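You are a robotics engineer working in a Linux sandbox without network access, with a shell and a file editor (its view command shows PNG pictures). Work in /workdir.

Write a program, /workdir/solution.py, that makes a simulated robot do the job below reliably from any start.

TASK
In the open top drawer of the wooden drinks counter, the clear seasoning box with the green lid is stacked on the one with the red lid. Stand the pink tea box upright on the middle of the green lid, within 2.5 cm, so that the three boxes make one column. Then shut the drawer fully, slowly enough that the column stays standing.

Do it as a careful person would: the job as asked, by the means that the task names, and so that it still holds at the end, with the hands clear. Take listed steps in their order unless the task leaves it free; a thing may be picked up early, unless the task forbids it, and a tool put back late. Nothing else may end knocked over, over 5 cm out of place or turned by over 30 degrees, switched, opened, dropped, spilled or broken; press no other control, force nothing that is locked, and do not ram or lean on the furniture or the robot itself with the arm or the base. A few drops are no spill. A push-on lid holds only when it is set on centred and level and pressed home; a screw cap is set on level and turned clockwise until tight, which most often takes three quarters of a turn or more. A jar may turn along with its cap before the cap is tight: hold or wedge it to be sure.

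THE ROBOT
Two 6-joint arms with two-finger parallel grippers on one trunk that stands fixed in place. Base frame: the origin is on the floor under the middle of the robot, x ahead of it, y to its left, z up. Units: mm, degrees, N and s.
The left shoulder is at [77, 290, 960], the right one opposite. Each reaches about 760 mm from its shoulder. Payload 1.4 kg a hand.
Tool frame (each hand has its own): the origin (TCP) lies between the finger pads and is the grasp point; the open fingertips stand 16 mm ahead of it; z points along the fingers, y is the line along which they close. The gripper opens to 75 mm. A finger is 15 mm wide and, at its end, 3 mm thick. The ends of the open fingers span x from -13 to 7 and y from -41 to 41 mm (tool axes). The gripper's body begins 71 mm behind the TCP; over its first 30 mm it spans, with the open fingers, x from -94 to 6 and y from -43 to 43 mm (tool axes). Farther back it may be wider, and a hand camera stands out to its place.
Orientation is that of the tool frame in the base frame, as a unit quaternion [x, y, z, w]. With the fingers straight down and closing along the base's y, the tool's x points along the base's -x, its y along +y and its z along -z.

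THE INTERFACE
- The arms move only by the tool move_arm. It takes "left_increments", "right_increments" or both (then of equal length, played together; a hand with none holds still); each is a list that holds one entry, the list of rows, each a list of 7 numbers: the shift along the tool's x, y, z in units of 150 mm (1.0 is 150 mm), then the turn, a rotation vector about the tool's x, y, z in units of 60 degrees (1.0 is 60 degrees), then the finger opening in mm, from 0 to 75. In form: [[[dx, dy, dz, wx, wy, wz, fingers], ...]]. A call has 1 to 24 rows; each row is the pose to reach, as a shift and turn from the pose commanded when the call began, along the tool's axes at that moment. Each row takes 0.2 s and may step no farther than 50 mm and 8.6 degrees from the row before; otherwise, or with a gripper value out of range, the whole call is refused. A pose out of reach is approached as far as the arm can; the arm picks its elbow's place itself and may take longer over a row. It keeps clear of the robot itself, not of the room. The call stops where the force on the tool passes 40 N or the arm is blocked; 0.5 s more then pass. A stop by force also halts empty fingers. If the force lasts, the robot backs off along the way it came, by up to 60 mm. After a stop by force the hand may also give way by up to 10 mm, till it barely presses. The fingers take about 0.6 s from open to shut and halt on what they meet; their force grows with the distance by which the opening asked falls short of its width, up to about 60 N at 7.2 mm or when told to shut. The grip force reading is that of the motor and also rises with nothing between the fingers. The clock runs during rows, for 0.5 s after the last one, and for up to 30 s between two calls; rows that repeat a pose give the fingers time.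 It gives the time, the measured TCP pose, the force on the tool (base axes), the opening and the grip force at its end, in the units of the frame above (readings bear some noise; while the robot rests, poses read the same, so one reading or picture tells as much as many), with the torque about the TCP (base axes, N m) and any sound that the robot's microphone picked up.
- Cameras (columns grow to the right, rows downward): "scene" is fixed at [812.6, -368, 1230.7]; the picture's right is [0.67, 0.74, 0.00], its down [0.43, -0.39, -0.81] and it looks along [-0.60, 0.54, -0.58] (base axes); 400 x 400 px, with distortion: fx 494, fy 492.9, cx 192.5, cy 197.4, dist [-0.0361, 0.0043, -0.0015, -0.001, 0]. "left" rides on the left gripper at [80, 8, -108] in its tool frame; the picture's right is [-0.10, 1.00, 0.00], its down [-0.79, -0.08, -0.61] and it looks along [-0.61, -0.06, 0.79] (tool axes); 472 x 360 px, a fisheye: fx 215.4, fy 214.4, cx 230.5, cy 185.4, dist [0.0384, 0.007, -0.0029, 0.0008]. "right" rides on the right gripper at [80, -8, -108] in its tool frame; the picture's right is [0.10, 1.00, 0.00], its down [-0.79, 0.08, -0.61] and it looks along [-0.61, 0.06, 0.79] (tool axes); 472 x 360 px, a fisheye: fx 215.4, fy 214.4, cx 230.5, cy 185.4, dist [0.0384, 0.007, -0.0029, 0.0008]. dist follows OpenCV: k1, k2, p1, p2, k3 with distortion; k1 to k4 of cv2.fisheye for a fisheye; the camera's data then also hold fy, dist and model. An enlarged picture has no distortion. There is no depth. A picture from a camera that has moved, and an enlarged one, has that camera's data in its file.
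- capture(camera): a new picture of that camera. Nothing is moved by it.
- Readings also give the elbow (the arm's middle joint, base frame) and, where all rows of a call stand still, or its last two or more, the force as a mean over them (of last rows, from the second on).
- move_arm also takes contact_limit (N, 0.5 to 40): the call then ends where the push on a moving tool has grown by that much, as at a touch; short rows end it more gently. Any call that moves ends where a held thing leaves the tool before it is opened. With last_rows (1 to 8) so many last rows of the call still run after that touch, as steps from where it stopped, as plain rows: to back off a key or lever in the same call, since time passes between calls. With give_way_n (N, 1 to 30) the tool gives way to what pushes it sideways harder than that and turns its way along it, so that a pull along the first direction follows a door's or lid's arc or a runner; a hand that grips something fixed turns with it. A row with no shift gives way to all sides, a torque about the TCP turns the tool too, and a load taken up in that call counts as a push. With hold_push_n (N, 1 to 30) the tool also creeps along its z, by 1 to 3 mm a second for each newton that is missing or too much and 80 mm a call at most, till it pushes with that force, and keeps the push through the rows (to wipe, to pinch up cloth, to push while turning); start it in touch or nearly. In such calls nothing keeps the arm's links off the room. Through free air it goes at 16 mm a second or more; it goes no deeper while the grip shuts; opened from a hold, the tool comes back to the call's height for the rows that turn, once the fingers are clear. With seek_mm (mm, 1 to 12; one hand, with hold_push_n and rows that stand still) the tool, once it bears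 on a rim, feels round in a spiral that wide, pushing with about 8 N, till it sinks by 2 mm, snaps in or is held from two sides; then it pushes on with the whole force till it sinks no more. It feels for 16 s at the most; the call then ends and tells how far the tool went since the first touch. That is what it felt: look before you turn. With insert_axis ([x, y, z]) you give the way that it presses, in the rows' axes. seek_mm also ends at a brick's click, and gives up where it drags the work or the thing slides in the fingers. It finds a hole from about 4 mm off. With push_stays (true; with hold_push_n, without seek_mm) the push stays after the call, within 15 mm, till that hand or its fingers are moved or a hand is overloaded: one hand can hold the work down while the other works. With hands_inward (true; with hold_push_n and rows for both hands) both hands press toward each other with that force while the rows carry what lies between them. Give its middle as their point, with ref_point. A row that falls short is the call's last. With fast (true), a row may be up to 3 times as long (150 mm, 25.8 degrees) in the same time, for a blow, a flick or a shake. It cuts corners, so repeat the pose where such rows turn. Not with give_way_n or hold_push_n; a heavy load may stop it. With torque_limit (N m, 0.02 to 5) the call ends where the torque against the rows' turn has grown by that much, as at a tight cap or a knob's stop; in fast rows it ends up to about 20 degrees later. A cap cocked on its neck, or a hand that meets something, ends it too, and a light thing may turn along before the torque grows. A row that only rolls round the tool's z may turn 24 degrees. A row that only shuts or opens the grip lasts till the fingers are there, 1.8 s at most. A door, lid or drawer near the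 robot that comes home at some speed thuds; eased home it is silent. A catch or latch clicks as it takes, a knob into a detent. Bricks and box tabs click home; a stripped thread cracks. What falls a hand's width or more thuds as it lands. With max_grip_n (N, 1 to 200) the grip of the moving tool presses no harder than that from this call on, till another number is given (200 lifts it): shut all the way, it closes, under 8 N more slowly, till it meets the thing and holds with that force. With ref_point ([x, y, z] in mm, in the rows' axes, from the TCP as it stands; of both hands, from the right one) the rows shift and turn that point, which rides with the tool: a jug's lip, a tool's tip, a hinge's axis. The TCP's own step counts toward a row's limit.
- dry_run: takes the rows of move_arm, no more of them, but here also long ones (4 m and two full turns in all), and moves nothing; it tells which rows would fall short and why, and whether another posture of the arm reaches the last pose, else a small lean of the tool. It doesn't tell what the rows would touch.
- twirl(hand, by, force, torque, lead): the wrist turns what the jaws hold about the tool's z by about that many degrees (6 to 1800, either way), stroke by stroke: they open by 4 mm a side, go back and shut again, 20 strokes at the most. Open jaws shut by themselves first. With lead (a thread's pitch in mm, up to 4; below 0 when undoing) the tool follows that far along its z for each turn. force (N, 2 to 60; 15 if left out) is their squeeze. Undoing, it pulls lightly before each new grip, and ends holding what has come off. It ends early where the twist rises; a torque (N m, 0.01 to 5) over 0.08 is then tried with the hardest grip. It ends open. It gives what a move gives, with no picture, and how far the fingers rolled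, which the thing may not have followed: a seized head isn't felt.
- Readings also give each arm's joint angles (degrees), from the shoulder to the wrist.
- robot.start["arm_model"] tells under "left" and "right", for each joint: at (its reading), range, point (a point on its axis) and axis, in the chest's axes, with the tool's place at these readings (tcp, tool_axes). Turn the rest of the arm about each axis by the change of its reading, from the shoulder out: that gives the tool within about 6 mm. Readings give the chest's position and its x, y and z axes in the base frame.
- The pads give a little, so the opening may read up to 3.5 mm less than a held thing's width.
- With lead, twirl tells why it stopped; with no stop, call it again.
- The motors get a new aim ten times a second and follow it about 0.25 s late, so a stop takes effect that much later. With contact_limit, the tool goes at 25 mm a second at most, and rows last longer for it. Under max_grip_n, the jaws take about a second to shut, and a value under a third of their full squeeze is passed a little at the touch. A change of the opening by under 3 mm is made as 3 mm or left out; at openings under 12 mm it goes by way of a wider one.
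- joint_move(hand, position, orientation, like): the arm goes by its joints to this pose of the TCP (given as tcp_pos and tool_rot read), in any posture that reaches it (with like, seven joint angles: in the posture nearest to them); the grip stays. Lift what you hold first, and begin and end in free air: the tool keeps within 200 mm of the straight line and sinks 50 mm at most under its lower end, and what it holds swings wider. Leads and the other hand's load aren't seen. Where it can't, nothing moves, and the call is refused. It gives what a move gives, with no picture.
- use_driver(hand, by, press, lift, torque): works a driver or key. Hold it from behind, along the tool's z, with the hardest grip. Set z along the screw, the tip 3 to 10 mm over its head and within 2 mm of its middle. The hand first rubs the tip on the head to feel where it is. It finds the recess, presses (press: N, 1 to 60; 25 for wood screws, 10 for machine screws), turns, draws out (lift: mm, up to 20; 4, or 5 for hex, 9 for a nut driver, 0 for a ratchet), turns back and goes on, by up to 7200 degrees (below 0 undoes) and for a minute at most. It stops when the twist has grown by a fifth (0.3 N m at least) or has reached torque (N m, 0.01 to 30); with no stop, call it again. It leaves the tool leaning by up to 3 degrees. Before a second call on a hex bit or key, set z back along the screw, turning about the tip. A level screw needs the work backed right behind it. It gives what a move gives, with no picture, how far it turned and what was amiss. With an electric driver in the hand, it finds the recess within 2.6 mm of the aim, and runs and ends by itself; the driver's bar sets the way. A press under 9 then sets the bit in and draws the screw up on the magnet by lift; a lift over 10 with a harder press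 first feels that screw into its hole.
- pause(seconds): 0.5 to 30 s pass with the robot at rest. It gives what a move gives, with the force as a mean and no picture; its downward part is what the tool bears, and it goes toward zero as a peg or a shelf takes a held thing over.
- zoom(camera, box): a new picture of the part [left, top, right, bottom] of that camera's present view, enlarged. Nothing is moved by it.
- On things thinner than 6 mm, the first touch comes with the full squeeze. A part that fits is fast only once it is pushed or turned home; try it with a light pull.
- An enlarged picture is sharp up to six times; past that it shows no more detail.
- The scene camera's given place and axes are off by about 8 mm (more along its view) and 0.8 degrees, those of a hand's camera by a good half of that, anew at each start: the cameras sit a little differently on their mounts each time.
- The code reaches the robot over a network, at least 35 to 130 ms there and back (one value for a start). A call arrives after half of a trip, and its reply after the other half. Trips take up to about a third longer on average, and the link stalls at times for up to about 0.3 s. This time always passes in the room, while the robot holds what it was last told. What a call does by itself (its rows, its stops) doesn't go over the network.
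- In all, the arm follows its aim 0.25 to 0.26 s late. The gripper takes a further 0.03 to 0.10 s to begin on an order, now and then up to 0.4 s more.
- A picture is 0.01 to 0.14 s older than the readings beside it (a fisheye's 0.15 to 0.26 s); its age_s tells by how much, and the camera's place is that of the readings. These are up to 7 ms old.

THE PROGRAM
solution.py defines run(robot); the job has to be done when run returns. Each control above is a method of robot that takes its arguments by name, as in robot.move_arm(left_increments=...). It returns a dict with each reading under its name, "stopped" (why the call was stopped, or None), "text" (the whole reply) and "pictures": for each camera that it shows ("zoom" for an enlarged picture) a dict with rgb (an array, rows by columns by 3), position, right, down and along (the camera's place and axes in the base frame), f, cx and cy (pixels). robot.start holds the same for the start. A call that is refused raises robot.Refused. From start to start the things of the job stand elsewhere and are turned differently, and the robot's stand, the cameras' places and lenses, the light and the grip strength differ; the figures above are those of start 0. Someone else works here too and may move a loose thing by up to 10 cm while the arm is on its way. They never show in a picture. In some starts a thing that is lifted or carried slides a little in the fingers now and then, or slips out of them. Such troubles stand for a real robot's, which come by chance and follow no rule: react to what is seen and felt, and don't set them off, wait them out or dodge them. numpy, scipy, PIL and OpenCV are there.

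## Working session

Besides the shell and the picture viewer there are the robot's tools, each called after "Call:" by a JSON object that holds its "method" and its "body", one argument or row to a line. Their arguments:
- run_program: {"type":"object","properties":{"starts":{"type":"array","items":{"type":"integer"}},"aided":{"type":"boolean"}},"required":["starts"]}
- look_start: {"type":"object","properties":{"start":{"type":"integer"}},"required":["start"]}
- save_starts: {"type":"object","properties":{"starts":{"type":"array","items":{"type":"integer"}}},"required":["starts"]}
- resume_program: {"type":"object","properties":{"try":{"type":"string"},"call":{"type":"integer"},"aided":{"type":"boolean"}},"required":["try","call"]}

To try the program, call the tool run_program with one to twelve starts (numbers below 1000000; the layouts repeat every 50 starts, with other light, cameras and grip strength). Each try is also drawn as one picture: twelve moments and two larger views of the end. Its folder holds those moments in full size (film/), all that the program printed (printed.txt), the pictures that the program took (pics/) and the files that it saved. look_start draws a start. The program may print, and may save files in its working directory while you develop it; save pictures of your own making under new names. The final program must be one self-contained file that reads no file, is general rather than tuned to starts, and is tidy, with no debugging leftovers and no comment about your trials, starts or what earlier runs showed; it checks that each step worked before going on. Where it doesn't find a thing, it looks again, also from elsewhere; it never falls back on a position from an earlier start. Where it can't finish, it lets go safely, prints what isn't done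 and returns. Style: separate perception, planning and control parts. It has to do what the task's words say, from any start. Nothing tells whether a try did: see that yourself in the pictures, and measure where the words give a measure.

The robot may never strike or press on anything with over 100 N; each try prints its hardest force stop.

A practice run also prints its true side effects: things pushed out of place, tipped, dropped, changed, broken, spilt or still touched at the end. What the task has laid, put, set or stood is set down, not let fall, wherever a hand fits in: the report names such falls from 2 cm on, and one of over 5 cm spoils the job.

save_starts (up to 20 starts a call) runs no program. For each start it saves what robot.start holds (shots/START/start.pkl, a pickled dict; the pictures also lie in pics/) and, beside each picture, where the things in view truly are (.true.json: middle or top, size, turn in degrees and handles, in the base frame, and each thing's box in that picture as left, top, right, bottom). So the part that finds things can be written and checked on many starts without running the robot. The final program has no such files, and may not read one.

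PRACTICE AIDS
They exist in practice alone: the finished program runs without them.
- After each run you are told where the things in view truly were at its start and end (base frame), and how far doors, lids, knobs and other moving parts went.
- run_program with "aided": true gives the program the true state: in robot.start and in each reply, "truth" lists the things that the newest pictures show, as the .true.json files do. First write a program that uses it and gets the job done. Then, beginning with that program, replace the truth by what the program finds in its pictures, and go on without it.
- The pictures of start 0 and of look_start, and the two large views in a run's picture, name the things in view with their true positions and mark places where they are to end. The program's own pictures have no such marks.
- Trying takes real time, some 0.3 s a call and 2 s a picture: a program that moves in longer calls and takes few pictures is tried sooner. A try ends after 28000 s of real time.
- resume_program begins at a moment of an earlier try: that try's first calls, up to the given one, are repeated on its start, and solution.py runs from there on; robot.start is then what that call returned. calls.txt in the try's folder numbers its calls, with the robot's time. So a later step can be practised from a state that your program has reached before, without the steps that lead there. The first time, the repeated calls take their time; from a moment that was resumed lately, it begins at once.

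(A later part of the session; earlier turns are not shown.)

View /workdir/m.png

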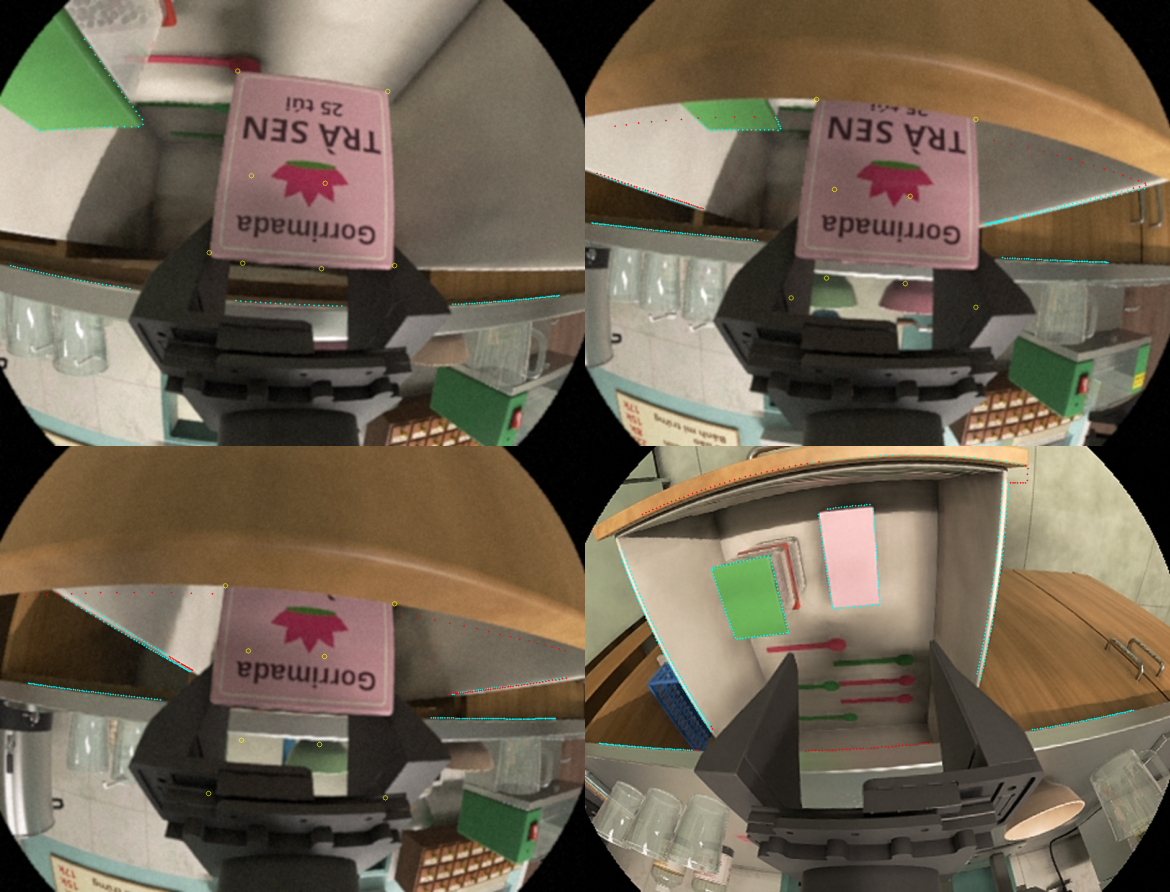

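```bash
cd /workdir && ls && wc -l src/* && cat dev.sh mk.sh show.sh && cat src/a_model.py src/a2_arm.py
```

```text
b1.py
b2.py
cal.py
cam.py
dbg.py
dev.sh
dev2.py
devhooks.py
devlib.py
exp1.py
exp2.py
f1.py
hm.py
kin.py
lag.py
m.png
mk.sh
mont.py
ov.py
p1.py
p2.py
p3.py
pics
q1.py
q2.py
q3.py
q4.py
q5.py
q6.py
q7.py
runs
shots
show.sh
sol.py
solution.py
src
st.py
start0
t1.py
t2.py
t3.py
t5.py
t6.py
t7.py
t8.py
truth.py
v
   77 src/a2_arm.py
  159 src/a_model.py
  265 src/b_perception.py
  225 src/c_find.py
  294 src/d_plan.py
  122 src/e_control.py
  305 src/f_job.py
 1447 total
sh mk.sh; cat sol.py devhooks.py dev2.py > solution.py; python -c "import solution"
cat src/a_model.py src/a2_arm.py src/b_perception.py src/c_find.py $(ls src/[d-z]_*.py 2>/dev/null) > sol.py
# usage: show.sh run [grep pattern]
sed 's/np.float64//g; s/array//g; s/  */ /g; s/\[ /[/g; s/ \]/]/g' runs/$1/dev.txt | grep -E "${2:-.}" | cut -c1-${3:-260}
"""Stand the pink tea box on the green-lidded seasoning box, then ease the drawer shut.

Parts: models (sizes of the things and of the hand), perception (edge fits of those
models to pictures), planning (reach and clearance), control (moves) and the job.

Lengths are in mm, angles in degrees, poses are 4 x 4 matrices. The drawer frame has its
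origin on the floor under the middle of the open drawer's front face, u (x) the way that
the drawer shuts, v (y) to its left and z up.
"""
import itertools
from dataclasses import dataclass, field, replace

import cv2
import numpy as np
from scipy.spatial.transform import Rotation


class Trouble(Exception):
    """A step of the job could not be done."""


class Setback(Trouble):
    """A step went wrong in a way that a fresh look and a new plan may mend."""


# ======================================================================================
# Models
# ======================================================================================

TEA_SIZE = (130.0, 65.0, 75.0)
LID_SIZE = (93.0, 70.5, 3.0)
LID_TOP = 714.5
FLOOR = 574.0                     # of the drawer
PANEL_THICK, PANEL_HALF, PANEL_FOOT, PANEL_TOP = 13.5, 181.0, 563.0, 791.0
INNER_HALF, WALL_THICK, WALL_TOP, DRAWER_DEPTH = 169.3, 5.7, 773.5, 440.0
INNER_FRONT = PANEL_THICK + WALL_THICK
WORKTOP_UNDER, WORKTOP_TOP, OVERHANG = 808.0, 840.0, 20.5

OPEN = 75.0
TIP = 16.0                        # fingertips ahead of the TCP
# Outline of the open finger on the tool's +y side, as the hand's camera sees it.
FINGER_OUTER = ((6, 41.3, 12), (6, 43.4, 0), (6, 45.9, -12), (6, 53.5, -30), (6, 60.6, -47), (6, 62.5, -58))
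FINGER_INNER = ((4, 37.8, 15), (-6.5, 37.5, 12), (-23.4, 38, -7), (-50, 40.7, -30))


def pose(position=(0, 0, 0), axes=None):
    matrix = np.eye(4)
    matrix[:3, 3] = position
    if axes is not None:
        matrix[:3, :3] = axes
    return matrix


def turn(*vector):
    """Rotation matrix of a rotation vector."""
    return cv2.Rodrigues(np.radians(np.array(vector, float)))[0]


def turn_vector(axes):
    return Rotation.from_matrix(axes).as_rotvec(degrees=True)


def level_pose(x, y, yaw, z=0.0):
    return pose((x, y, z), turn(0, 0, yaw))


def inverse(matrix):
    return pose(-matrix[:3, 3] @ matrix[:3, :3], matrix[:3, :3].T)


def transform(matrix, points):
    return np.asarray(points, float) @ matrix[:3, :3].T + matrix[:3, 3]


def nudged(poses, change):
    """The poses shifted by change[:3] and turned about their own origins by change[3:]."""
    result = poses.copy()
    result[..., :3, 3] += change[:3]
    result[..., :3, :3] = turn(*change[3:]) @ poses[..., :3, :3]
    return result


def wrap(angle, period=360.0):
    return (angle + period / 2) % period - period / 2


@dataclass
class Block:
    """A cuboid: the pose of its middle and its half sizes."""
    pose: np.ndarray
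    half: np.ndarray

    @staticmethod
    def spanning(xs, ys, zs):
        ends = np.array([xs, ys, zs], float)
        return Block(pose(ends.mean(1)), np.abs(ends[:, 1] - ends[:, 0]) / 2)

    def moved(self, matrix):
        return Block(matrix @ self.pose, self.half)

    def corners(self):
        return transform(self.pose, np.array(list(itertools.product((-1, 1), repeat=3))) * self.half)

    def distance(self, points):
        """Signed distance of points from the surface."""
        beyond = np.abs((points - self.pose[:3, 3]) @ self.pose[:3, :3]) - self.half
        return np.linalg.norm(np.maximum(beyond, 0), axis=-1) + np.minimum(beyond.max(-1), 0)

    def entry(self, rays):
        """Multiple of each ray from the origin at which it enters the block, or inf."""
        eye = -self.pose[:3, 3] @ self.pose[:3, :3]
        slope = 1 / (rays @ self.pose[:3, :3] + 1e-12)
        low, high = (-self.half - eye) * slope, (self.half - eye) * slope
        enter, leave = np.minimum(low, high).max(-1), np.maximum(low, high).min(-1)
        return np.where((enter < leave) & (enter > 0), enter, np.inf)


@dataclass
class Layout:
    """What is known of the drawer and of the things in it."""
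    drawer: np.ndarray                # x, y, yaw of the drawer frame in the base frame
    opening: float                    # how far the drawer stands out
    lid: np.ndarray = None            # u, v, yaw of the green lid
    tea: np.ndarray = None            # u, v, yaw of the tea box, if it rests somewhere
    tea_size: tuple = TEA_SIZE        # its length, width and height as it lies
    tea_foot: float = FLOOR

    @property
    def frame(self):
        return level_pose(*self.drawer)

    @property
    def tea_on_lid(self):
        return self.tea is not None and self.tea_foot == LID_TOP

    def pushed_in(self, distance):
        return replace(self, drawer=self.drawer + distance * self.frame[:3, 0], opening=self.opening - distance)

    def blocks(self):
        """All known bodies by name, in the drawer frame."""
        outer, edge = INNER_HALF + WALL_THICK, self.opening - OVERHANG
        sides, heights = (PANEL_THICK, DRAWER_DEPTH), (PANEL_FOOT, WALL_TOP)
        blocks = {
            "panel": Block.spanning((0, PANEL_THICK), (-PANEL_HALF, PANEL_HALF), (PANEL_FOOT, PANEL_TOP)),
            "front": Block.spanning((PANEL_THICK, INNER_FRONT), (-outer, outer), heights),
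            "left wall": Block.spanning(sides, (INNER_HALF, outer), heights),
            "right wall": Block.spanning(sides, (-outer, -INNER_HALF), heights),
            "floor": Block.spanning(sides, (-outer, outer), (PANEL_FOOT, FLOOR)),
            "worktop": Block.spanning((edge, edge + 500), (-450, 450), (WORKTOP_UNDER, WORKTOP_TOP)),
        }
        if self.lid is not None:
            half, under = np.array(LID_SIZE) / 2, LID_TOP - LID_SIZE[2]
            blocks["lid"] = Block(level_pose(*self.lid, under + half[2]), half)
            blocks["stack"] = Block(level_pose(*self.lid, (under + FLOOR) / 2),
                                    np.array([half[0], half[1], (under - FLOOR) / 2]))
        if self.tea is not None:
            half = np.array(self.tea_size) / 2
            blocks["tea"] = Block(level_pose(*self.tea, self.tea_foot + half[2]), half)
        return blocks


SHOULDERS = {"left": (60.0, 300.0, 960.0), "right": (60.0, -300.0, 960.0)}
JOINT_RANGES = np.array([(-148, 173), (-88, 118), (2, 175), (-88, 88), (2, 178), (-118, 118)], float)
SHOULDER_LINK, UPPER_ARM, FOREARM, FOREARM_BEND, WRIST_LINK = 20.0, 264.0, 252.2, 13.76, 74.0
STIFFNESS = np.array((1400, 1400, 1400, 175, 175, 175))        # of the joints, in N mm per degree
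FRICTION_LAG = np.array((0.25, 0.65, 0.4, 0.25, 0.2, 0.2))      # by which the moving joints trail their command
WRIST = np.array((-44.0, 0.0, -166.2))        # in the tool frame
# Sections (z, least x, outer y) through the open finger; x ends at 7 and y begins at OPEN / 2.
FINGER_SECTIONS = ((16, -8, 41), (8, -13, 42), (0, -18, 43.5), (-12, -30, 46), (-22, -42, 50), (-32, -56, 54.5),
                   (-45, -96, 61), (-58, -96, 62.5), (-72, -96, 62.5), (-86, -96, 62.5))


class Posture:
    """Where the joints of an arm lie for tool poses that are given in the base frame."""

    def __init__(self, hand, tools):
        side, shoulder = (1 if hand == "left" else -1), np.array(SHOULDERS[hand])
        x, y, z, self.tcp = (tools[..., :3, column] for column in range(4))
        wrist = self.tcp + tools[..., :3, :3] @ WRIST
        swing = np.arctan2((wrist - shoulder)[..., 1], (wrist - shoulder)[..., 0])
        out = np.stack([np.cos(swing), np.sin(swing), 0 * swing], -1)
        up = np.broadcast_to((0.0, 0.0, 1.0), out.shape)
        across = np.cross(up, out)

        def dot(a, b):
            return (a * b).sum(-1)

        def slanted(angle):
            return np.sin(angle)[..., None] * out + np.cos(angle)[..., None] * up

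        pitch = np.arctan2(-dot(z, out), -z[..., 2])
        motor = slanted(pitch + np.pi / 2)
        knuckle, root = wrist + WRIST_LINK * slanted(pitch), shoulder + SHOULDER_LINK * out
        span = np.linalg.norm(knuckle - root, axis=-1)
        lift = np.arctan2(dot(knuckle - root, out), (knuckle - root)[..., 2]) - np.arccos(
            np.clip((UPPER_ARM ** 2 + span ** 2 - FOREARM ** 2) / (2 * UPPER_ARM * span), -1, 1))
        bend = np.radians(180 + FOREARM_BEND) - np.arccos(
            np.clip((UPPER_ARM ** 2 + FOREARM ** 2 - span ** 2) / (2 * UPPER_ARM * FOREARM), -1, 1))
        joints = np.degrees(np.stack([
            -side * swing, lift, bend, pitch + np.pi - lift - bend,
            np.pi / 2 + side * np.arcsin(np.clip(dot(z, across), -1, 1)),
            side * np.arctan2(-dot(y, motor), -dot(x, motor))], -1))
        self.margin = np.minimum(np.minimum(joints - JOINT_RANGES[:, 0], JOINT_RANGES[:, 1] - joints).min(-1),
                                 (UPPER_ARM + FOREARM - span) / 2)
        self.pivots = (root - SHOULDER_LINK * out, root, root + UPPER_ARM * slanted(lift), knuckle, wrist, wrist)
        self.axes = (up, across, across, across, motor, z)

    def balls(self):
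        """Middles and radii of balls that cover the forearm and the wrist."""
        (elbow, knuckle, wrist), motor = self.pivots[2:5], self.axes[4]
        balls = [(wrist + reach * motor, 38.0) for reach in (0, 35, 66)]
        balls += [((knuckle + wrist) / 2 + 50 * motor, 30.0)]
        balls += [(knuckle + part * (elbow - knuckle), 42.0) for part in np.linspace(0, 1, 7)]
        return np.stack([middle for middle, _ in balls], -2), np.array([radius for _, radius in balls])

    def overshoot(self, way, force, point):
        """Shift and turn by which the command has to pass the tool as it moves this way and pushes at a point."""
        pivots, axes = np.array(self.pivots), np.array(self.axes)
        per_joint = np.c_[np.radians(np.cross(axes, self.tcp - pivots)), axes].T
        torques = np.cross(point - pivots, force) * axes
        turning = np.linalg.lstsq(per_joint, way, rcond=None)[0] / max(np.linalg.norm(way), 1e-6)
        return per_joint @ (torques.sum(1) / STIFFNESS + FRICTION_LAG * np.tanh(30 * turning))


def hand_balls(hand, gap):
    """Middles and radii of balls that cover a hand, in its tool frame."""
    points = []
    for z, back, outer in FINGER_SECTIONS:
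        for x in np.linspace(back, 7, 2 + int((7 - back) / 18)):
            points += [(x, side * (y + (gap - OPEN) / 2), z, 0) for y in (OPEN / 2, outer) for side in (-1, 1)]
    points += itertools.product(np.linspace(-94, 6, 6), (-43, 0, 43), (-71, -101), (0,))
    points += [(WRIST[0], 0, z, 34) for z in (-110, -140, -175)]
    aside = 8 if hand == "left" else -8
    points += [(84, aside, -113, 20)] + [(x, aside, -125, 9) for x in (0, 20, 40, 60)]
    points = np.array(points, float)
    return points[:, :3], points[:, 3]
```

```bash
cd /workdir && cat src/b_perception.py src/c_find.py
```

```text
# ======================================================================================
# Perception
# ======================================================================================

COLOUR_OF = {"panel": "wood", "lid": "green", "tea": "pink", "left wall": "light",
             "right wall": "light", "worktop": "not wood", "fingers": "dark"}
LEAST_STEP = {"wood": 0.07, "not wood": 0.07, "green": 0.06, "pink": 0.018, "light": 0.05, "dark": 0.07}


class View:
    """A picture with its lens, its colour maps and the part that the hand leaves free."""

    def __init__(self, picture):
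        left, _, right = np.linalg.svd(np.array([picture["right"], picture["down"], picture["along"]]).T)
        self.pose = pose(picture["position"], left @ right)
        self.focal = np.array([picture["f"], picture.get("fy", picture["f"])])
        self.middle = np.array([picture["cx"], picture["cy"]])
        self.fisheye = picture.get("model") == "fisheye"
        self.dist = np.array(picture.get("dist", np.zeros(5)), float)
        self.rgb = picture["rgb"]
        red, green, blue = cv2.GaussianBlur(self.rgb.astype(np.float32), (0, 0), 0.8).transpose(2, 0, 1)
        bright = (red + green + blue) / 3 + 12
        self.free = np.zeros(bright.shape, np.uint8)
        self.free[2:-2, 2:-2] = 1
        if self.fisheye:
            rows, columns = np.indices(bright.shape)
            self.free[np.hypot(columns - self.middle[0], rows - self.middle[1]) > 1.05 * self.focal[0]] = 0
        magenta, warm = ((red + blue) / 2 - green) / bright, (red - blue) / bright
        magenta -= np.median(magenta[self.free > 0])
        warm -= np.percentile(warm[self.free > 0], 35)
        self.magenta, self.warm = magenta, warm
        wood = np.clip(warm, 0, 0.9) * np.clip((0.2 - np.abs(magenta + 0.03)) / 0.08, 0, 1)
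        self.maps = {"pink": np.clip(magenta, -0.02, 0.22), "green": np.clip(-magenta, 0.03, 0.8),
                     "wood": wood, "not wood": -wood, "light": np.log(bright), "dark": -np.log(bright)}

    def pixels(self, points):
        """Pixels of points given in the camera's frame."""
        k = self.dist
        if self.fisheye:
            radius = np.hypot(points[..., 0], points[..., 1]) + 1e-9
            angle = np.arctan2(radius, points[..., 2])
            square = angle * angle
            bent = angle * (1 + square * (k[0] + square * (k[1] + square * (k[2] + square * k[3]))))
            flat = points[..., :2] * (bent / radius)[..., None]
        else:
            flat = points[..., :2] / np.maximum(points[..., 2:], 1e-3)
            square = np.minimum((flat * flat).sum(-1, keepdims=True), 2.0)
            flat = flat * (1 + square * (k[0] + square * k[1]) + 2 * (flat @ k[[3, 2]])[..., None]) + square * k[[3, 2]]
        return flat * self.focal + self.middle

    def rays(self, pixels):
        """Directions in the camera's frame of these pixels."""
        flat = (np.asarray(pixels, float) - self.middle) / self.focal
        guess = flat.copy()
        for _ in range(5):
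            radius = np.linalg.norm(guess, axis=-1, keepdims=True) + 1e-9
            rays = np.concatenate([guess, radius / np.tan(radius) if self.fisheye else radius ** 0], -1)
            guess += flat - (self.pixels(rays) - self.middle) / self.focal
        return rays

    @staticmethod
    def sample(image, pixels):
        grid = np.clip(pixels, -9, 2000).astype(np.float32).reshape(pixels.shape[0], -1, 2)
        return cv2.remap(image, grid, None, cv2.INTER_LINEAR,
                         borderMode=cv2.BORDER_REPLICATE).reshape(pixels.shape[:-1])

    def shows(self, pixels):
        return self.sample(self.free, pixels) > 0

    def share(self, colour):
        """How surely each pixel has the colour of the lid, the tea box or the wood (0 to 1)."""
        if colour == "green":
            return np.clip((-self.magenta - 0.22) / 0.1, 0, 1)
        if colour == "pink":
            return np.clip((self.magenta - 0.055) / 0.04, 0, 1) * (self.magenta < 0.4)
        return np.clip((self.maps["wood"] - 0.22) / 0.2, 0, 1)

    def mask_hand(self, mount, gap):
        """Mark the fingers and the hand, given the camera's pose in the tool frame."""
        shift = (0, (gap - OPEN) / 2, 0)
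        finger = np.vstack([FINGER_INNER[::-1], [(2, 39, TIP + 1)], FINGER_OUTER, [(6, 62, -75), (-60, 30, -75)]])
        finger = finger + shift
        body = [(6, -60, -60), (6, 60, -60), (6, 60, -72), (6, 35, -140), (6, -35, -140), (6, -60, -72)]
        for polygon in (finger, finger * (1, -1, 1), np.array(body, float)):
            self.mask(transform(inverse(mount), polygon))

    def mask(self, polygon):
        """Mark what a polygon, given in the camera's frame, hides."""
        dense = np.linspace(polygon, np.roll(polygon, -1, 0), 6, axis=1).reshape(-1, 3)
        covered = cv2.fillPoly(np.zeros_like(self.free), [self.pixels(dense).round().astype(np.int32)], 1)
        reach = 2 * int(self.focal[0] / 50) + 1
        self.free[cv2.dilate(covered, np.ones((reach, reach), np.uint8)) > 0] = 0

    def mask_block(self, block):
        for face in ((0, 1, 3, 2), (4, 5, 7, 6), (0, 1, 5, 4), (2, 3, 7, 6), (0, 2, 6, 4), (1, 3, 7, 5)):
            self.mask(block.corners()[list(face)])


def block_edges(name, block):
    """Edges of a block to look for: (start, end, a point on their inner side), in its own frame."""
    eye, half = inverse(block.pose)[:3, 3], block.half
    if name.endswith("wall"):
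        if eye[2] < half[2] + 25:
            return []
        return [(half * (-1, side, 1), half * (0.3, side, 1), half * (0, 0, 1)) for side in (-1, 1)]
    if name == "worktop":
        return [(half * (-1, -1, -1), half * (-1, 1, -1), half * (-1, 0, 1))]
    edges = []
    for along in range(3):
        first, second = (along + 1) % 3, (along + 2) % 3
        for a, b in itertools.product((-1, 1), repeat=2):
            if (a * eye[first] > half[first]) != (b * eye[second] > half[second]):
                ends = np.zeros((2, 3))
                ends[:, first], ends[:, second], ends[:, along] = a, b, (-1, 1)
                edges.append((*(ends * half), np.zeros(3)))
    return edges


def finger_edges():
    edges = []
    for side in ((1, 1, 1), (1, -1, 1)):
        for line, inward in ((FINGER_OUTER, (0, -5, 0)), (FINGER_INNER, (0, 5, 0))):
            line = np.array(line, float)
            edges += [(a * side, b * side, (a + inward) * side) for a, b in zip(line, line[1:])]
        edges.append((np.array((6, 38.3, TIP)) * side, np.array((6, 40.3, TIP)) * side, np.array((6, 39, 0)) * side))
    return edges


class Outline:
    """Points along the visible edges of blocks that are given in the camera's frame."""

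    def __init__(self, view, blocks):
        self.view = view
        self.points, pixels, normals, weights, names = {}, [], [], [], []
        for name, block in blocks.items():
            if name not in COLOUR_OF:
                continue
            edges = finger_edges() if name == "fingers" else block_edges(name, block)
            if not edges:
                continue
            local, step, inner = self._along(edges, 2.0 if name == "fingers" else 4.0)
            points = transform(block.pose, local)
            at = view.pixels(points)
            tangent = view.pixels(transform(block.pose, local + step)) - at
            spacing = np.linalg.norm(tangent, axis=1) + 1e-9
            normal = tangent[:, ::-1] * (1, -1) / spacing[:, None]
            inward = view.pixels(transform(block.pose, local + 0.02 * inner)) - at
            normal *= -np.sign((inward * normal).sum(1))[:, None]
            seen = (points[:, 2] > 5) & view.shows(at) & (spacing > 0.5)
            for other, obstacle in blocks.items():
                if other not in (name, "fingers"):
                    seen &= obstacle.entry(points) > 1 - 4 / np.linalg.norm(points, axis=1)
            if seen.any():
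                self.points[name] = local[seen]
                pixels.append(at[seen])
                normals.append(normal[seen])
                weights.append(np.minimum(spacing[seen] / 8, 1))
                names += [name] * seen.sum()
        self.names = np.array(names)
        if names:
            self.pixels, self.normals, self.weights = np.vstack(pixels), np.vstack(normals), np.hstack(weights)

    @staticmethod
    def _along(edges, spacing):
        points, steps, inner = [], [], []
        for start, end, inside in edges:
            count = max(1, int(np.linalg.norm(end - start) / spacing))
            step = (end - start) / count
            points.append(start + step * (np.arange(count) + 0.5)[:, None])
            steps.append(np.tile(step, (count, 1)))
            inner.append(inside - points[-1])
        return np.vstack(points), np.vstack(steps), np.vstack(inner)

    def placed(self, blocks):
        return np.vstack([transform(blocks[name].pose, local) for name, local in self.points.items()])

    def contrast(self, inner, outer):
        """Fall of each point's colour from inner to outer pixels, in its least steps."""
        fall = np.zeros(inner.shape[:-1])
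        for name in self.points:
            own, colour = self.names == name, COLOUR_OF[name]
            image = self.view.maps[colour]
            fall[own] = (View.sample(image, inner[own]) - View.sample(image, outer[own])) / LEAST_STEP[colour]
        return fall * (self.view.shows(inner) & self.view.shows(outer))

    def search(self, radius):
        """Offset along its normal of the picture's edge at each point; nan where there is none."""
        offsets = np.arange(-radius - 0.5, radius + 0.6, 0.5)
        normal = self.normals[:, None]
        line = self.pixels[:, None] + offsets[:, None] * normal
        aside = normal[..., ::-1] * (1.5, -1.5)
        fall = sum(self.contrast(line + k * aside - normal, line + k * aside + normal) for k in (-1, 0, 1)) / 3
        before, peak, after = fall[:, :-2], fall[:, 1:-1], fall[:, 2:]
        merit = np.where((peak >= before) & (peak > after) & (peak > 1), peak, 0)
        best = np.argmax(merit * np.exp(-(offsets[1:-1] / radius) ** 2), axis=1)
        rows = np.arange(len(best))
        before, peak, after = before[rows, best], peak[rows, best], after[rows, best]
        fine = 0.25 * (before - after) / np.minimum(before - 2 * peak + after, -1e-9)
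        return np.where(merit[rows, best] > 0, offsets[1:-1][best] + fine, np.nan)


@dataclass
class Fit:
    """Fitted values, and for each body the edge length (px) due to be seen and the part that was."""
    values: np.ndarray
    due: dict = field(default_factory=dict)
    found: dict = field(default_factory=dict)

    def support(self, name):
        return self.found.get(name, 0.0) / max(self.due.get(name, 0.0), 1.0)

    def confirms(self, name, least=0.6):
        return self.found.get(name, 0.0) > 50 and self.support(name) > least

    def denies(self, name):
        return self.due.get(name, 0.0) > 80 and self.support(name) < 0.6


def fit_edges(view, scene, spread, radii, start=None):
    """Values near zero (by spread) for which the blocks of scene(values) lie on the picture's edges."""
    spread = np.array(spread, float)
    values = np.zeros(len(spread)) if start is None else np.array(start, float)
    loose = np.flatnonzero(spread)
    for radius in radii:
        blocks = scene(values)
        outline = Outline(view, blocks)
        if not outline.points:
            return Fit(values)
        offsets = outline.search(radius)
        hit = np.isfinite(offsets)
        slopes = np.zeros((len(offsets), len(loose)))
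        for column, index in enumerate(loose):
            changed = values + 0.01 * (np.arange(len(values)) == index)
            moved = view.pixels(outline.placed(scene(changed))) - outline.pixels
            slopes[:, column] = (moved * outline.normals).sum(1) / 0.01
        slopes, prior, step = slopes[hit], spread[loose] ** -2, np.zeros(len(loose))
        for scale in np.geomspace(radius, max(0.7, radius / 4), 5):
            weights = outline.weights[hit] / (1 + ((offsets[hit] - slopes @ step) / scale) ** 2) ** 2
            step = np.linalg.solve(slopes.T @ (slopes * weights[:, None]) + np.diag(prior),
                                   slopes.T @ (weights * offsets[hit]) - prior * values[loose])
        values[loose] += step
    fit, outline = Fit(values), Outline(view, scene(values))
    if outline.points:
        close = np.abs(outline.search(3)) < 2.0
        for name in outline.points:
            lengths = 8 * outline.weights * (outline.names == name)
            fit.due[name], fit.found[name] = lengths.sum(), lengths[close].sum()
    return fit


def find_mount(picture, tool):
    """Pose of a hand's camera in its tool frame, from the outline of the open fingers."""
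    view = View(picture)
    given = inverse(tool) @ view.pose

    def scene(values):
        return {"fingers": Block(inverse(nudged(given, values)), np.zeros(3))}

    spread = (3, 3, 3, 0.4, 0.4, 0.4)
    fits = [fit_edges(view, scene, spread, (8, 6, 4, 3, 2), (0, y, z, 0, 0, 0))
            for y, z in ((0, 0), (-4, -3), (4, -3), (-4, 3), (4, 3))]
    best = max(fits, key=lambda fit: fit.support("fingers"))
    return nudged(given, best.values) if best.confirms("fingers") else None


def seen_from(camera, layout):
    """The layout's blocks in the frame of a camera that stands at this pose in the base frame."""
    into = inverse(camera) @ layout.frame
    return {name: block.moved(into) for name, block in layout.blocks().items()}


def drawer_candidates(view, camera, count=6):
    """Likely drawer poses: a wooden strip at the panel's height, with the green lid behind it."""
    cell, reach = 4.0, 100
    xs, ys = np.meshgrid(np.arange(-100, 1100, cell), np.arange(-800, 800, cell))

    def plan(colour, height):
        points = transform(inverse(camera), np.stack([xs, ys, np.full(xs.shape, height)], -1))
        pixels = view.pixels(points)
        seen = view.shows(pixels) & (points[..., 2] > 0)
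        return (View.sample(view.share(colour), pixels) * seen).astype(np.float32), seen.astype(np.float32)

    wood, seen = plan("wood", PANEL_TOP)
    wood -= 0.5 * seen
    green = cv2.blur(plan("green", LID_TOP)[0], (13, 13))
    green = np.minimum(2 * cv2.dilate(green, np.ones((45, 45), np.uint8)), 1)
    dx, dy = np.meshgrid(*[np.arange(-reach, reach + 1) * cell] * 2)
    found = []
    for yaw in range(-110, 111, 3):
        cos, sin = np.cos(np.radians(yaw)), np.sin(np.radians(yaw))
        u, v = cos * dx + sin * dy, np.abs(cos * dy - sin * dx)
        strip = (u >= 0) & (u <= PANEL_THICK)
        regions = ((1.0, strip & (v < PANEL_HALF)), (-0.3, strip & (v > PANEL_HALF + 8) & (v < PANEL_HALF + 40)),
                   (-0.6, (u > 28) & (u < 50) & (v < INNER_HALF)), (-0.4, (u > 50) & (u < 230) & (v < 130)))
        kernel = sum(weight * region / region.sum() for weight, region in regions).astype(np.float32)
        score = cv2.filter2D(wood, -1, kernel, borderType=cv2.BORDER_CONSTANT)
        score += 0.5 * np.roll(green, (-round(140 * sin / cell), -round(140 * cos / cell)), (0, 1))
        score[(np.hypot(xs, ys) > 750) | (xs * cos + ys * sin < 50)] = -9
        best = np.unravel_index(score.argmax(), score.shape)
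        found.append((score[best], np.array([xs[best], ys[best], yaw], float)))
    chosen = []
    for _, drawer in sorted(found, key=lambda item: -item[0]):
        if all(np.hypot(*(drawer - other)[:2]) > 25 or abs(drawer[2] - other[2]) > 5 for other in chosen):
            chosen.append(drawer)
    return chosen[:count]


def fits_in_drawer(block, slack):
    corners = block.corners()
    return np.abs(corners[:, 1]).max() < INNER_HALF + slack and corners[:, 0].min() > INNER_FRONT - slack


def search_block(view, camera, layout, name, size, foot):
    """The place (u, v, yaw) at which a block of this size best covers the colour of the lid or the tea box, or None."""
    into, half = inverse(camera) @ layout.frame, np.array(size) / 2
    eye = inverse(into)
    share = view.share(COLOUR_OF[name]) * view.free
    pixels = np.argwhere(view.free[::2, ::2])[:, ::-1] * 2
    rays, votes = view.rays(pixels), 2 * share[pixels[:, 1], pixels[:, 0]] - 1
    others = [block for other, block in seen_from(camera, layout).items()
              if other not in (name, "floor") and not (name == "lid" and other == "stack")]
    hidden_from = np.min([block.entry(rays) for block in others], axis=0)
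    downward = rays @ eye[:3, :3].T
    depth = (foot + 1.5 * half[2] - eye[2, 3]) / np.minimum(downward[:, 2], -1e-3)
    spots = eye[:2, 3] + downward[:, :2] * depth[:, None]
    inside = (np.abs(spots[:, 1]) < INNER_HALF + 25) & (np.abs(spots[:, 0] - 200) < 210) & (depth > 0)
    labels = cv2.connectedComponents((share > 0.5).astype(np.uint8))[1][pixels[:, 1], pixels[:, 0]]
    areas = np.bincount(labels[inside & (labels > 0)], minlength=1)
    best = (15, None)
    for label in [label for label in np.argsort(-areas)[:2] if areas[label] > 25]:
        middle = spots[inside & (labels == label)].mean(0)
        near = np.flatnonzero(np.linalg.norm(spots - middle, axis=1) < 170)
        thinning = 1 + len(near) // 1200
        near = near[::thinning]

        def score(place):
            block = Block(level_pose(*place, foot + half[2]), half)
            if not fits_in_drawer(block, 14):
                return -np.inf
            return thinning * votes[near][block.moved(into).entry(rays[near]) < hidden_from[near]].sum()

        steps = (-36, -18, 0, 18, 36)
        place = max((np.array([*(middle + (du, dv)), yaw]) for du in steps for dv in steps
                     for yaw in range(-90, 90, 15)), key=score)
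        for step in (8, 4, 4, 2):
            place = max((place + step * np.array(way) * (1, 1, 0.7)
                         for way in itertools.product((0, -1, 1), repeat=3)), key=score)
        if score(place) > best[0]:
            best = (score(place), place)
    return best[1]


def contrast_after(view, blocks, motions, weights, across):
    """Mean contrast across the outlines of the blocks after each of these motions in the camera's frame."""
    outline = Outline(view, blocks)
    if not outline.points:
        return np.zeros(len(motions))
    moved = view.pixels(np.einsum("kij,nj->nki", motions[:, :3, :3], outline.placed(blocks)) + motions[:, :3, 3])
    step = across * outline.normals[:, None]
    weights = outline.weights * np.array([weights.get(name, 0.0) for name in outline.names])
    return weights @ np.clip(outline.contrast(moved - step, moved + step), -4, 4) / max(weights.sum(), 1e-6)


def aim_camera(view, camera, layout):
    """The camera's pose turned, by some degrees, so that the drawer's outlines fit roughly."""
    turns = np.array(list(itertools.product(range(-7, 8), range(-7, 8), range(-6, 7, 2))), float)
    motions = np.array([pose(axes=turn(*-vector)) for vector in turns])
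    weights = {"lid": 1, "tea": 1, "panel": 1, "left wall": 0.2, "right wall": 0.2, "worktop": 0.2}
    score = contrast_after(view, seen_from(camera, layout), motions, weights, 0.015 * view.focal[0])
    return camera @ pose(axes=turn(*turns[np.argmax(score - 0.002 * (turns ** 2).sum(1))]))


def best_shift(view, camera, layout, shifts, names):
    """Of the shifts (u, v, yaw) in the drawer frame, the one that lays the named bodies best on the picture."""
    into = inverse(camera) @ layout.frame
    motions = into @ np.array([level_pose(*shift) for shift in shifts]) @ inverse(into)
    return shifts[contrast_after(view, seen_from(camera, layout), motions, dict.fromkeys(names, 1), 2.0).argmax()]


def refine(view, camera, layout, camera_spread, drawer_spread=(0, 0, 0), opening_spread=2.0, thing_spread=2.0,
           radii=(8, 6, 4, 3, 2.5)):
    """Camera pose and layout, adjusted within their spreads to the edges in the picture."""
    def changed(values):
        return nudged(camera, values[:6]), replace(
            layout, drawer=layout.drawer + values[6:9], opening=layout.opening + values[9],
            lid=None if layout.lid is None else layout.lid + values[10:13],
            tea=None if layout.tea is None else layout.tea + values[13:16])

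    spread = np.r_[np.repeat(camera_spread, 3), drawer_spread, opening_spread,
                   np.array([1, 1, 0.7]) * thing_spread, np.array([2, 2, 1.5]) * thing_spread]
    fit = fit_edges(view, lambda values: seen_from(*changed(values)), spread, radii)
    return (*changed(fit.values), fit)


def find_lid(view, camera, layout):
    """The layout with the green lid where its colour is, or without a lid."""
    bare = replace(layout, tea=None, lid=None)
    return replace(layout, lid=search_block(view, camera, bare, "lid", LID_SIZE, LID_TOP - LID_SIZE[2]))


def find_tea(view, camera, layout):
    """The layout with the tea box where and how it best fits the picture, or without one."""
    length, width, height = TEA_SIZE
    best = (0, replace(layout, tea=None))
    for size, foot, likelihood in ((TEA_SIZE, FLOOR, 1), (TEA_SIZE, LID_TOP, 1),
                                   ((length, height, width), FLOOR, 0.85), ((height, width, length), FLOOR, 0.85)):
        place = search_block(view, camera, layout, "tea", size, foot)
        if place is None or (foot == LID_TOP and np.linalg.norm((place - layout.lid)[:2]) > 60):
            continue
        _, found, fit = refine(view, camera, replace(layout, tea=place, tea_size=size, tea_foot=foot), (2, 0.5),
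                               thing_spread=3)
        if fit.confirms("tea", 0.55) and fits_in_drawer(found.blocks()["tea"], 7):
            merit = likelihood * fit.found["tea"] * fit.support("tea")
            best = max(best, (merit, found), key=lambda item: item[0])
    return best[1]


def find_drawer(view, camera, spread, hints=()):
    """The layout from one picture and perhaps some hints at the drawer's pose, or None."""
    best = (-np.inf, None, None)
    for drawer in [*hints, *drawer_candidates(view, camera)]:
        layout = Layout(drawer, 300.0)
        for steps in ((range(-27, 28, 3), (0,), range(-6, 7)), ((-2, 0, 2), range(-120, 121, 3), (-1, 0, 1))):
            shift = best_shift(view, camera, layout, list(itertools.product(*steps)),
                               ("panel", "left wall", "right wall")[:1 if len(steps[1]) == 1 else 3])
            layout = Layout(np.r_[transform(layout.frame, (*shift[:2], 0))[:2], layout.drawer[2] + shift[2]], 300.0)
        layout = find_lid(view, camera, layout)
        if layout.lid is None:
            continue
        aimed, layout, fit = refine(view, camera, layout, spread, (20, 20, 4), 0, 10, (10, 8, 6, 4, 3, 2.5))
        merit = sum(fit.found.values()) - 0.3 * sum(fit.due.values())
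        walled = fit.confirms("left wall", 0.7) or fit.confirms("right wall", 0.7)
        if walled and fit.confirms("panel") and fit.confirms("lid", 0.75) and merit > best[0]:
            best = (merit, aimed, layout)
    return best[2] and find_tea(view, best[1], find_opening(view, *best[1:]))


def find_opening(view, camera, layout):
    """The layout with the worktop's edge where the picture has it."""
    shifts = [(shift, 0, 0) for shift in sorted(range(-120, 121, 2), key=abs)]
    moved = replace(layout, opening=layout.opening + best_shift(view, camera, layout, shifts, ("worktop",))[0])
    _, moved, fit = refine(view, camera, moved, (0, 0), thing_spread=0)
    return moved if fit.confirms("worktop", 0.15) else layout


def track(view, camera, layout, doubt, afresh):
    """A hand camera's pose and the layout, brought up to date by its picture; or None if that doesn't fit.

    The tea box is searched for if afresh is set, and both it and the lid are if they have left their places.
    """
    known = replace(layout, tea=None) if afresh and not layout.tea_on_lid else layout
    if doubt > 20:
        camera = aim_camera(view, camera, known)
    spread = (max(doubt / 2, 4), max(doubt / 15, 1))
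    aimed, found, fit = refine(view, camera, known, spread, thing_spread=2 if afresh else 0.5)
    if known.tea is not None and (fit.denies("tea") or (fit.denies("lid") and not layout.tea_on_lid)):
        afresh = True
        aimed, found, fit = refine(view, camera, replace(known, tea=None), spread, thing_spread=0.5)
    if fit.denies("lid") and not layout.tea_on_lid:
        aimed, found, fit = refine(view, camera, replace(found, lid=None), spread)
        aimed, found, fit = refine(view, aimed, find_lid(view, aimed, found), (4, 1), thing_spread=4)
        if not fit.confirms("lid"):
            return None
    if afresh:
        aimed, found, fit = refine(view, aimed, find_tea(view, aimed, found), (3, 0.7))
    due, seen = sum(fit.due.values()), sum(fit.found.values())
    return (aimed, found) if seen > 120 and seen > 0.5 * due else None


def find_held(view, mount, held):
    """The tea box in the tool frame, where it may have slid between the fingers; or None."""
    pixels = np.argwhere(view.free[::6, ::6])[:, ::-1] * 6
    rays, votes = view.rays(pixels), 2 * view.share("pink")[pixels[:, 1], pixels[:, 0]] - 1

    def slid(change):
        return Block(nudged(held.pose, change), held.half)

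    def scene(change):
        return {"tea": slid(change).moved(inverse(mount))}

    def overlap(change):
        return votes[np.isfinite(scene(change)["tea"].entry(rays))].sum()

    changes = np.array(list(itertools.product(range(-24, 25, 8), (0,), range(-8, 33, 8), (0,), range(-40, 41, 8), (0,))))
    starts = [np.zeros(6)] + sorted(changes, key=overlap)[-3:]
    fits = [fit_edges(view, scene, (8, 1, 8, 0.7, 8, 0.7), (12, 8, 6, 4, 3), start) for start in starts]
    best = max(fits, key=lambda fit: fit.found.get("tea", 0))
    return slid(best.values) if best.confirms("tea", 0.5) else None
```

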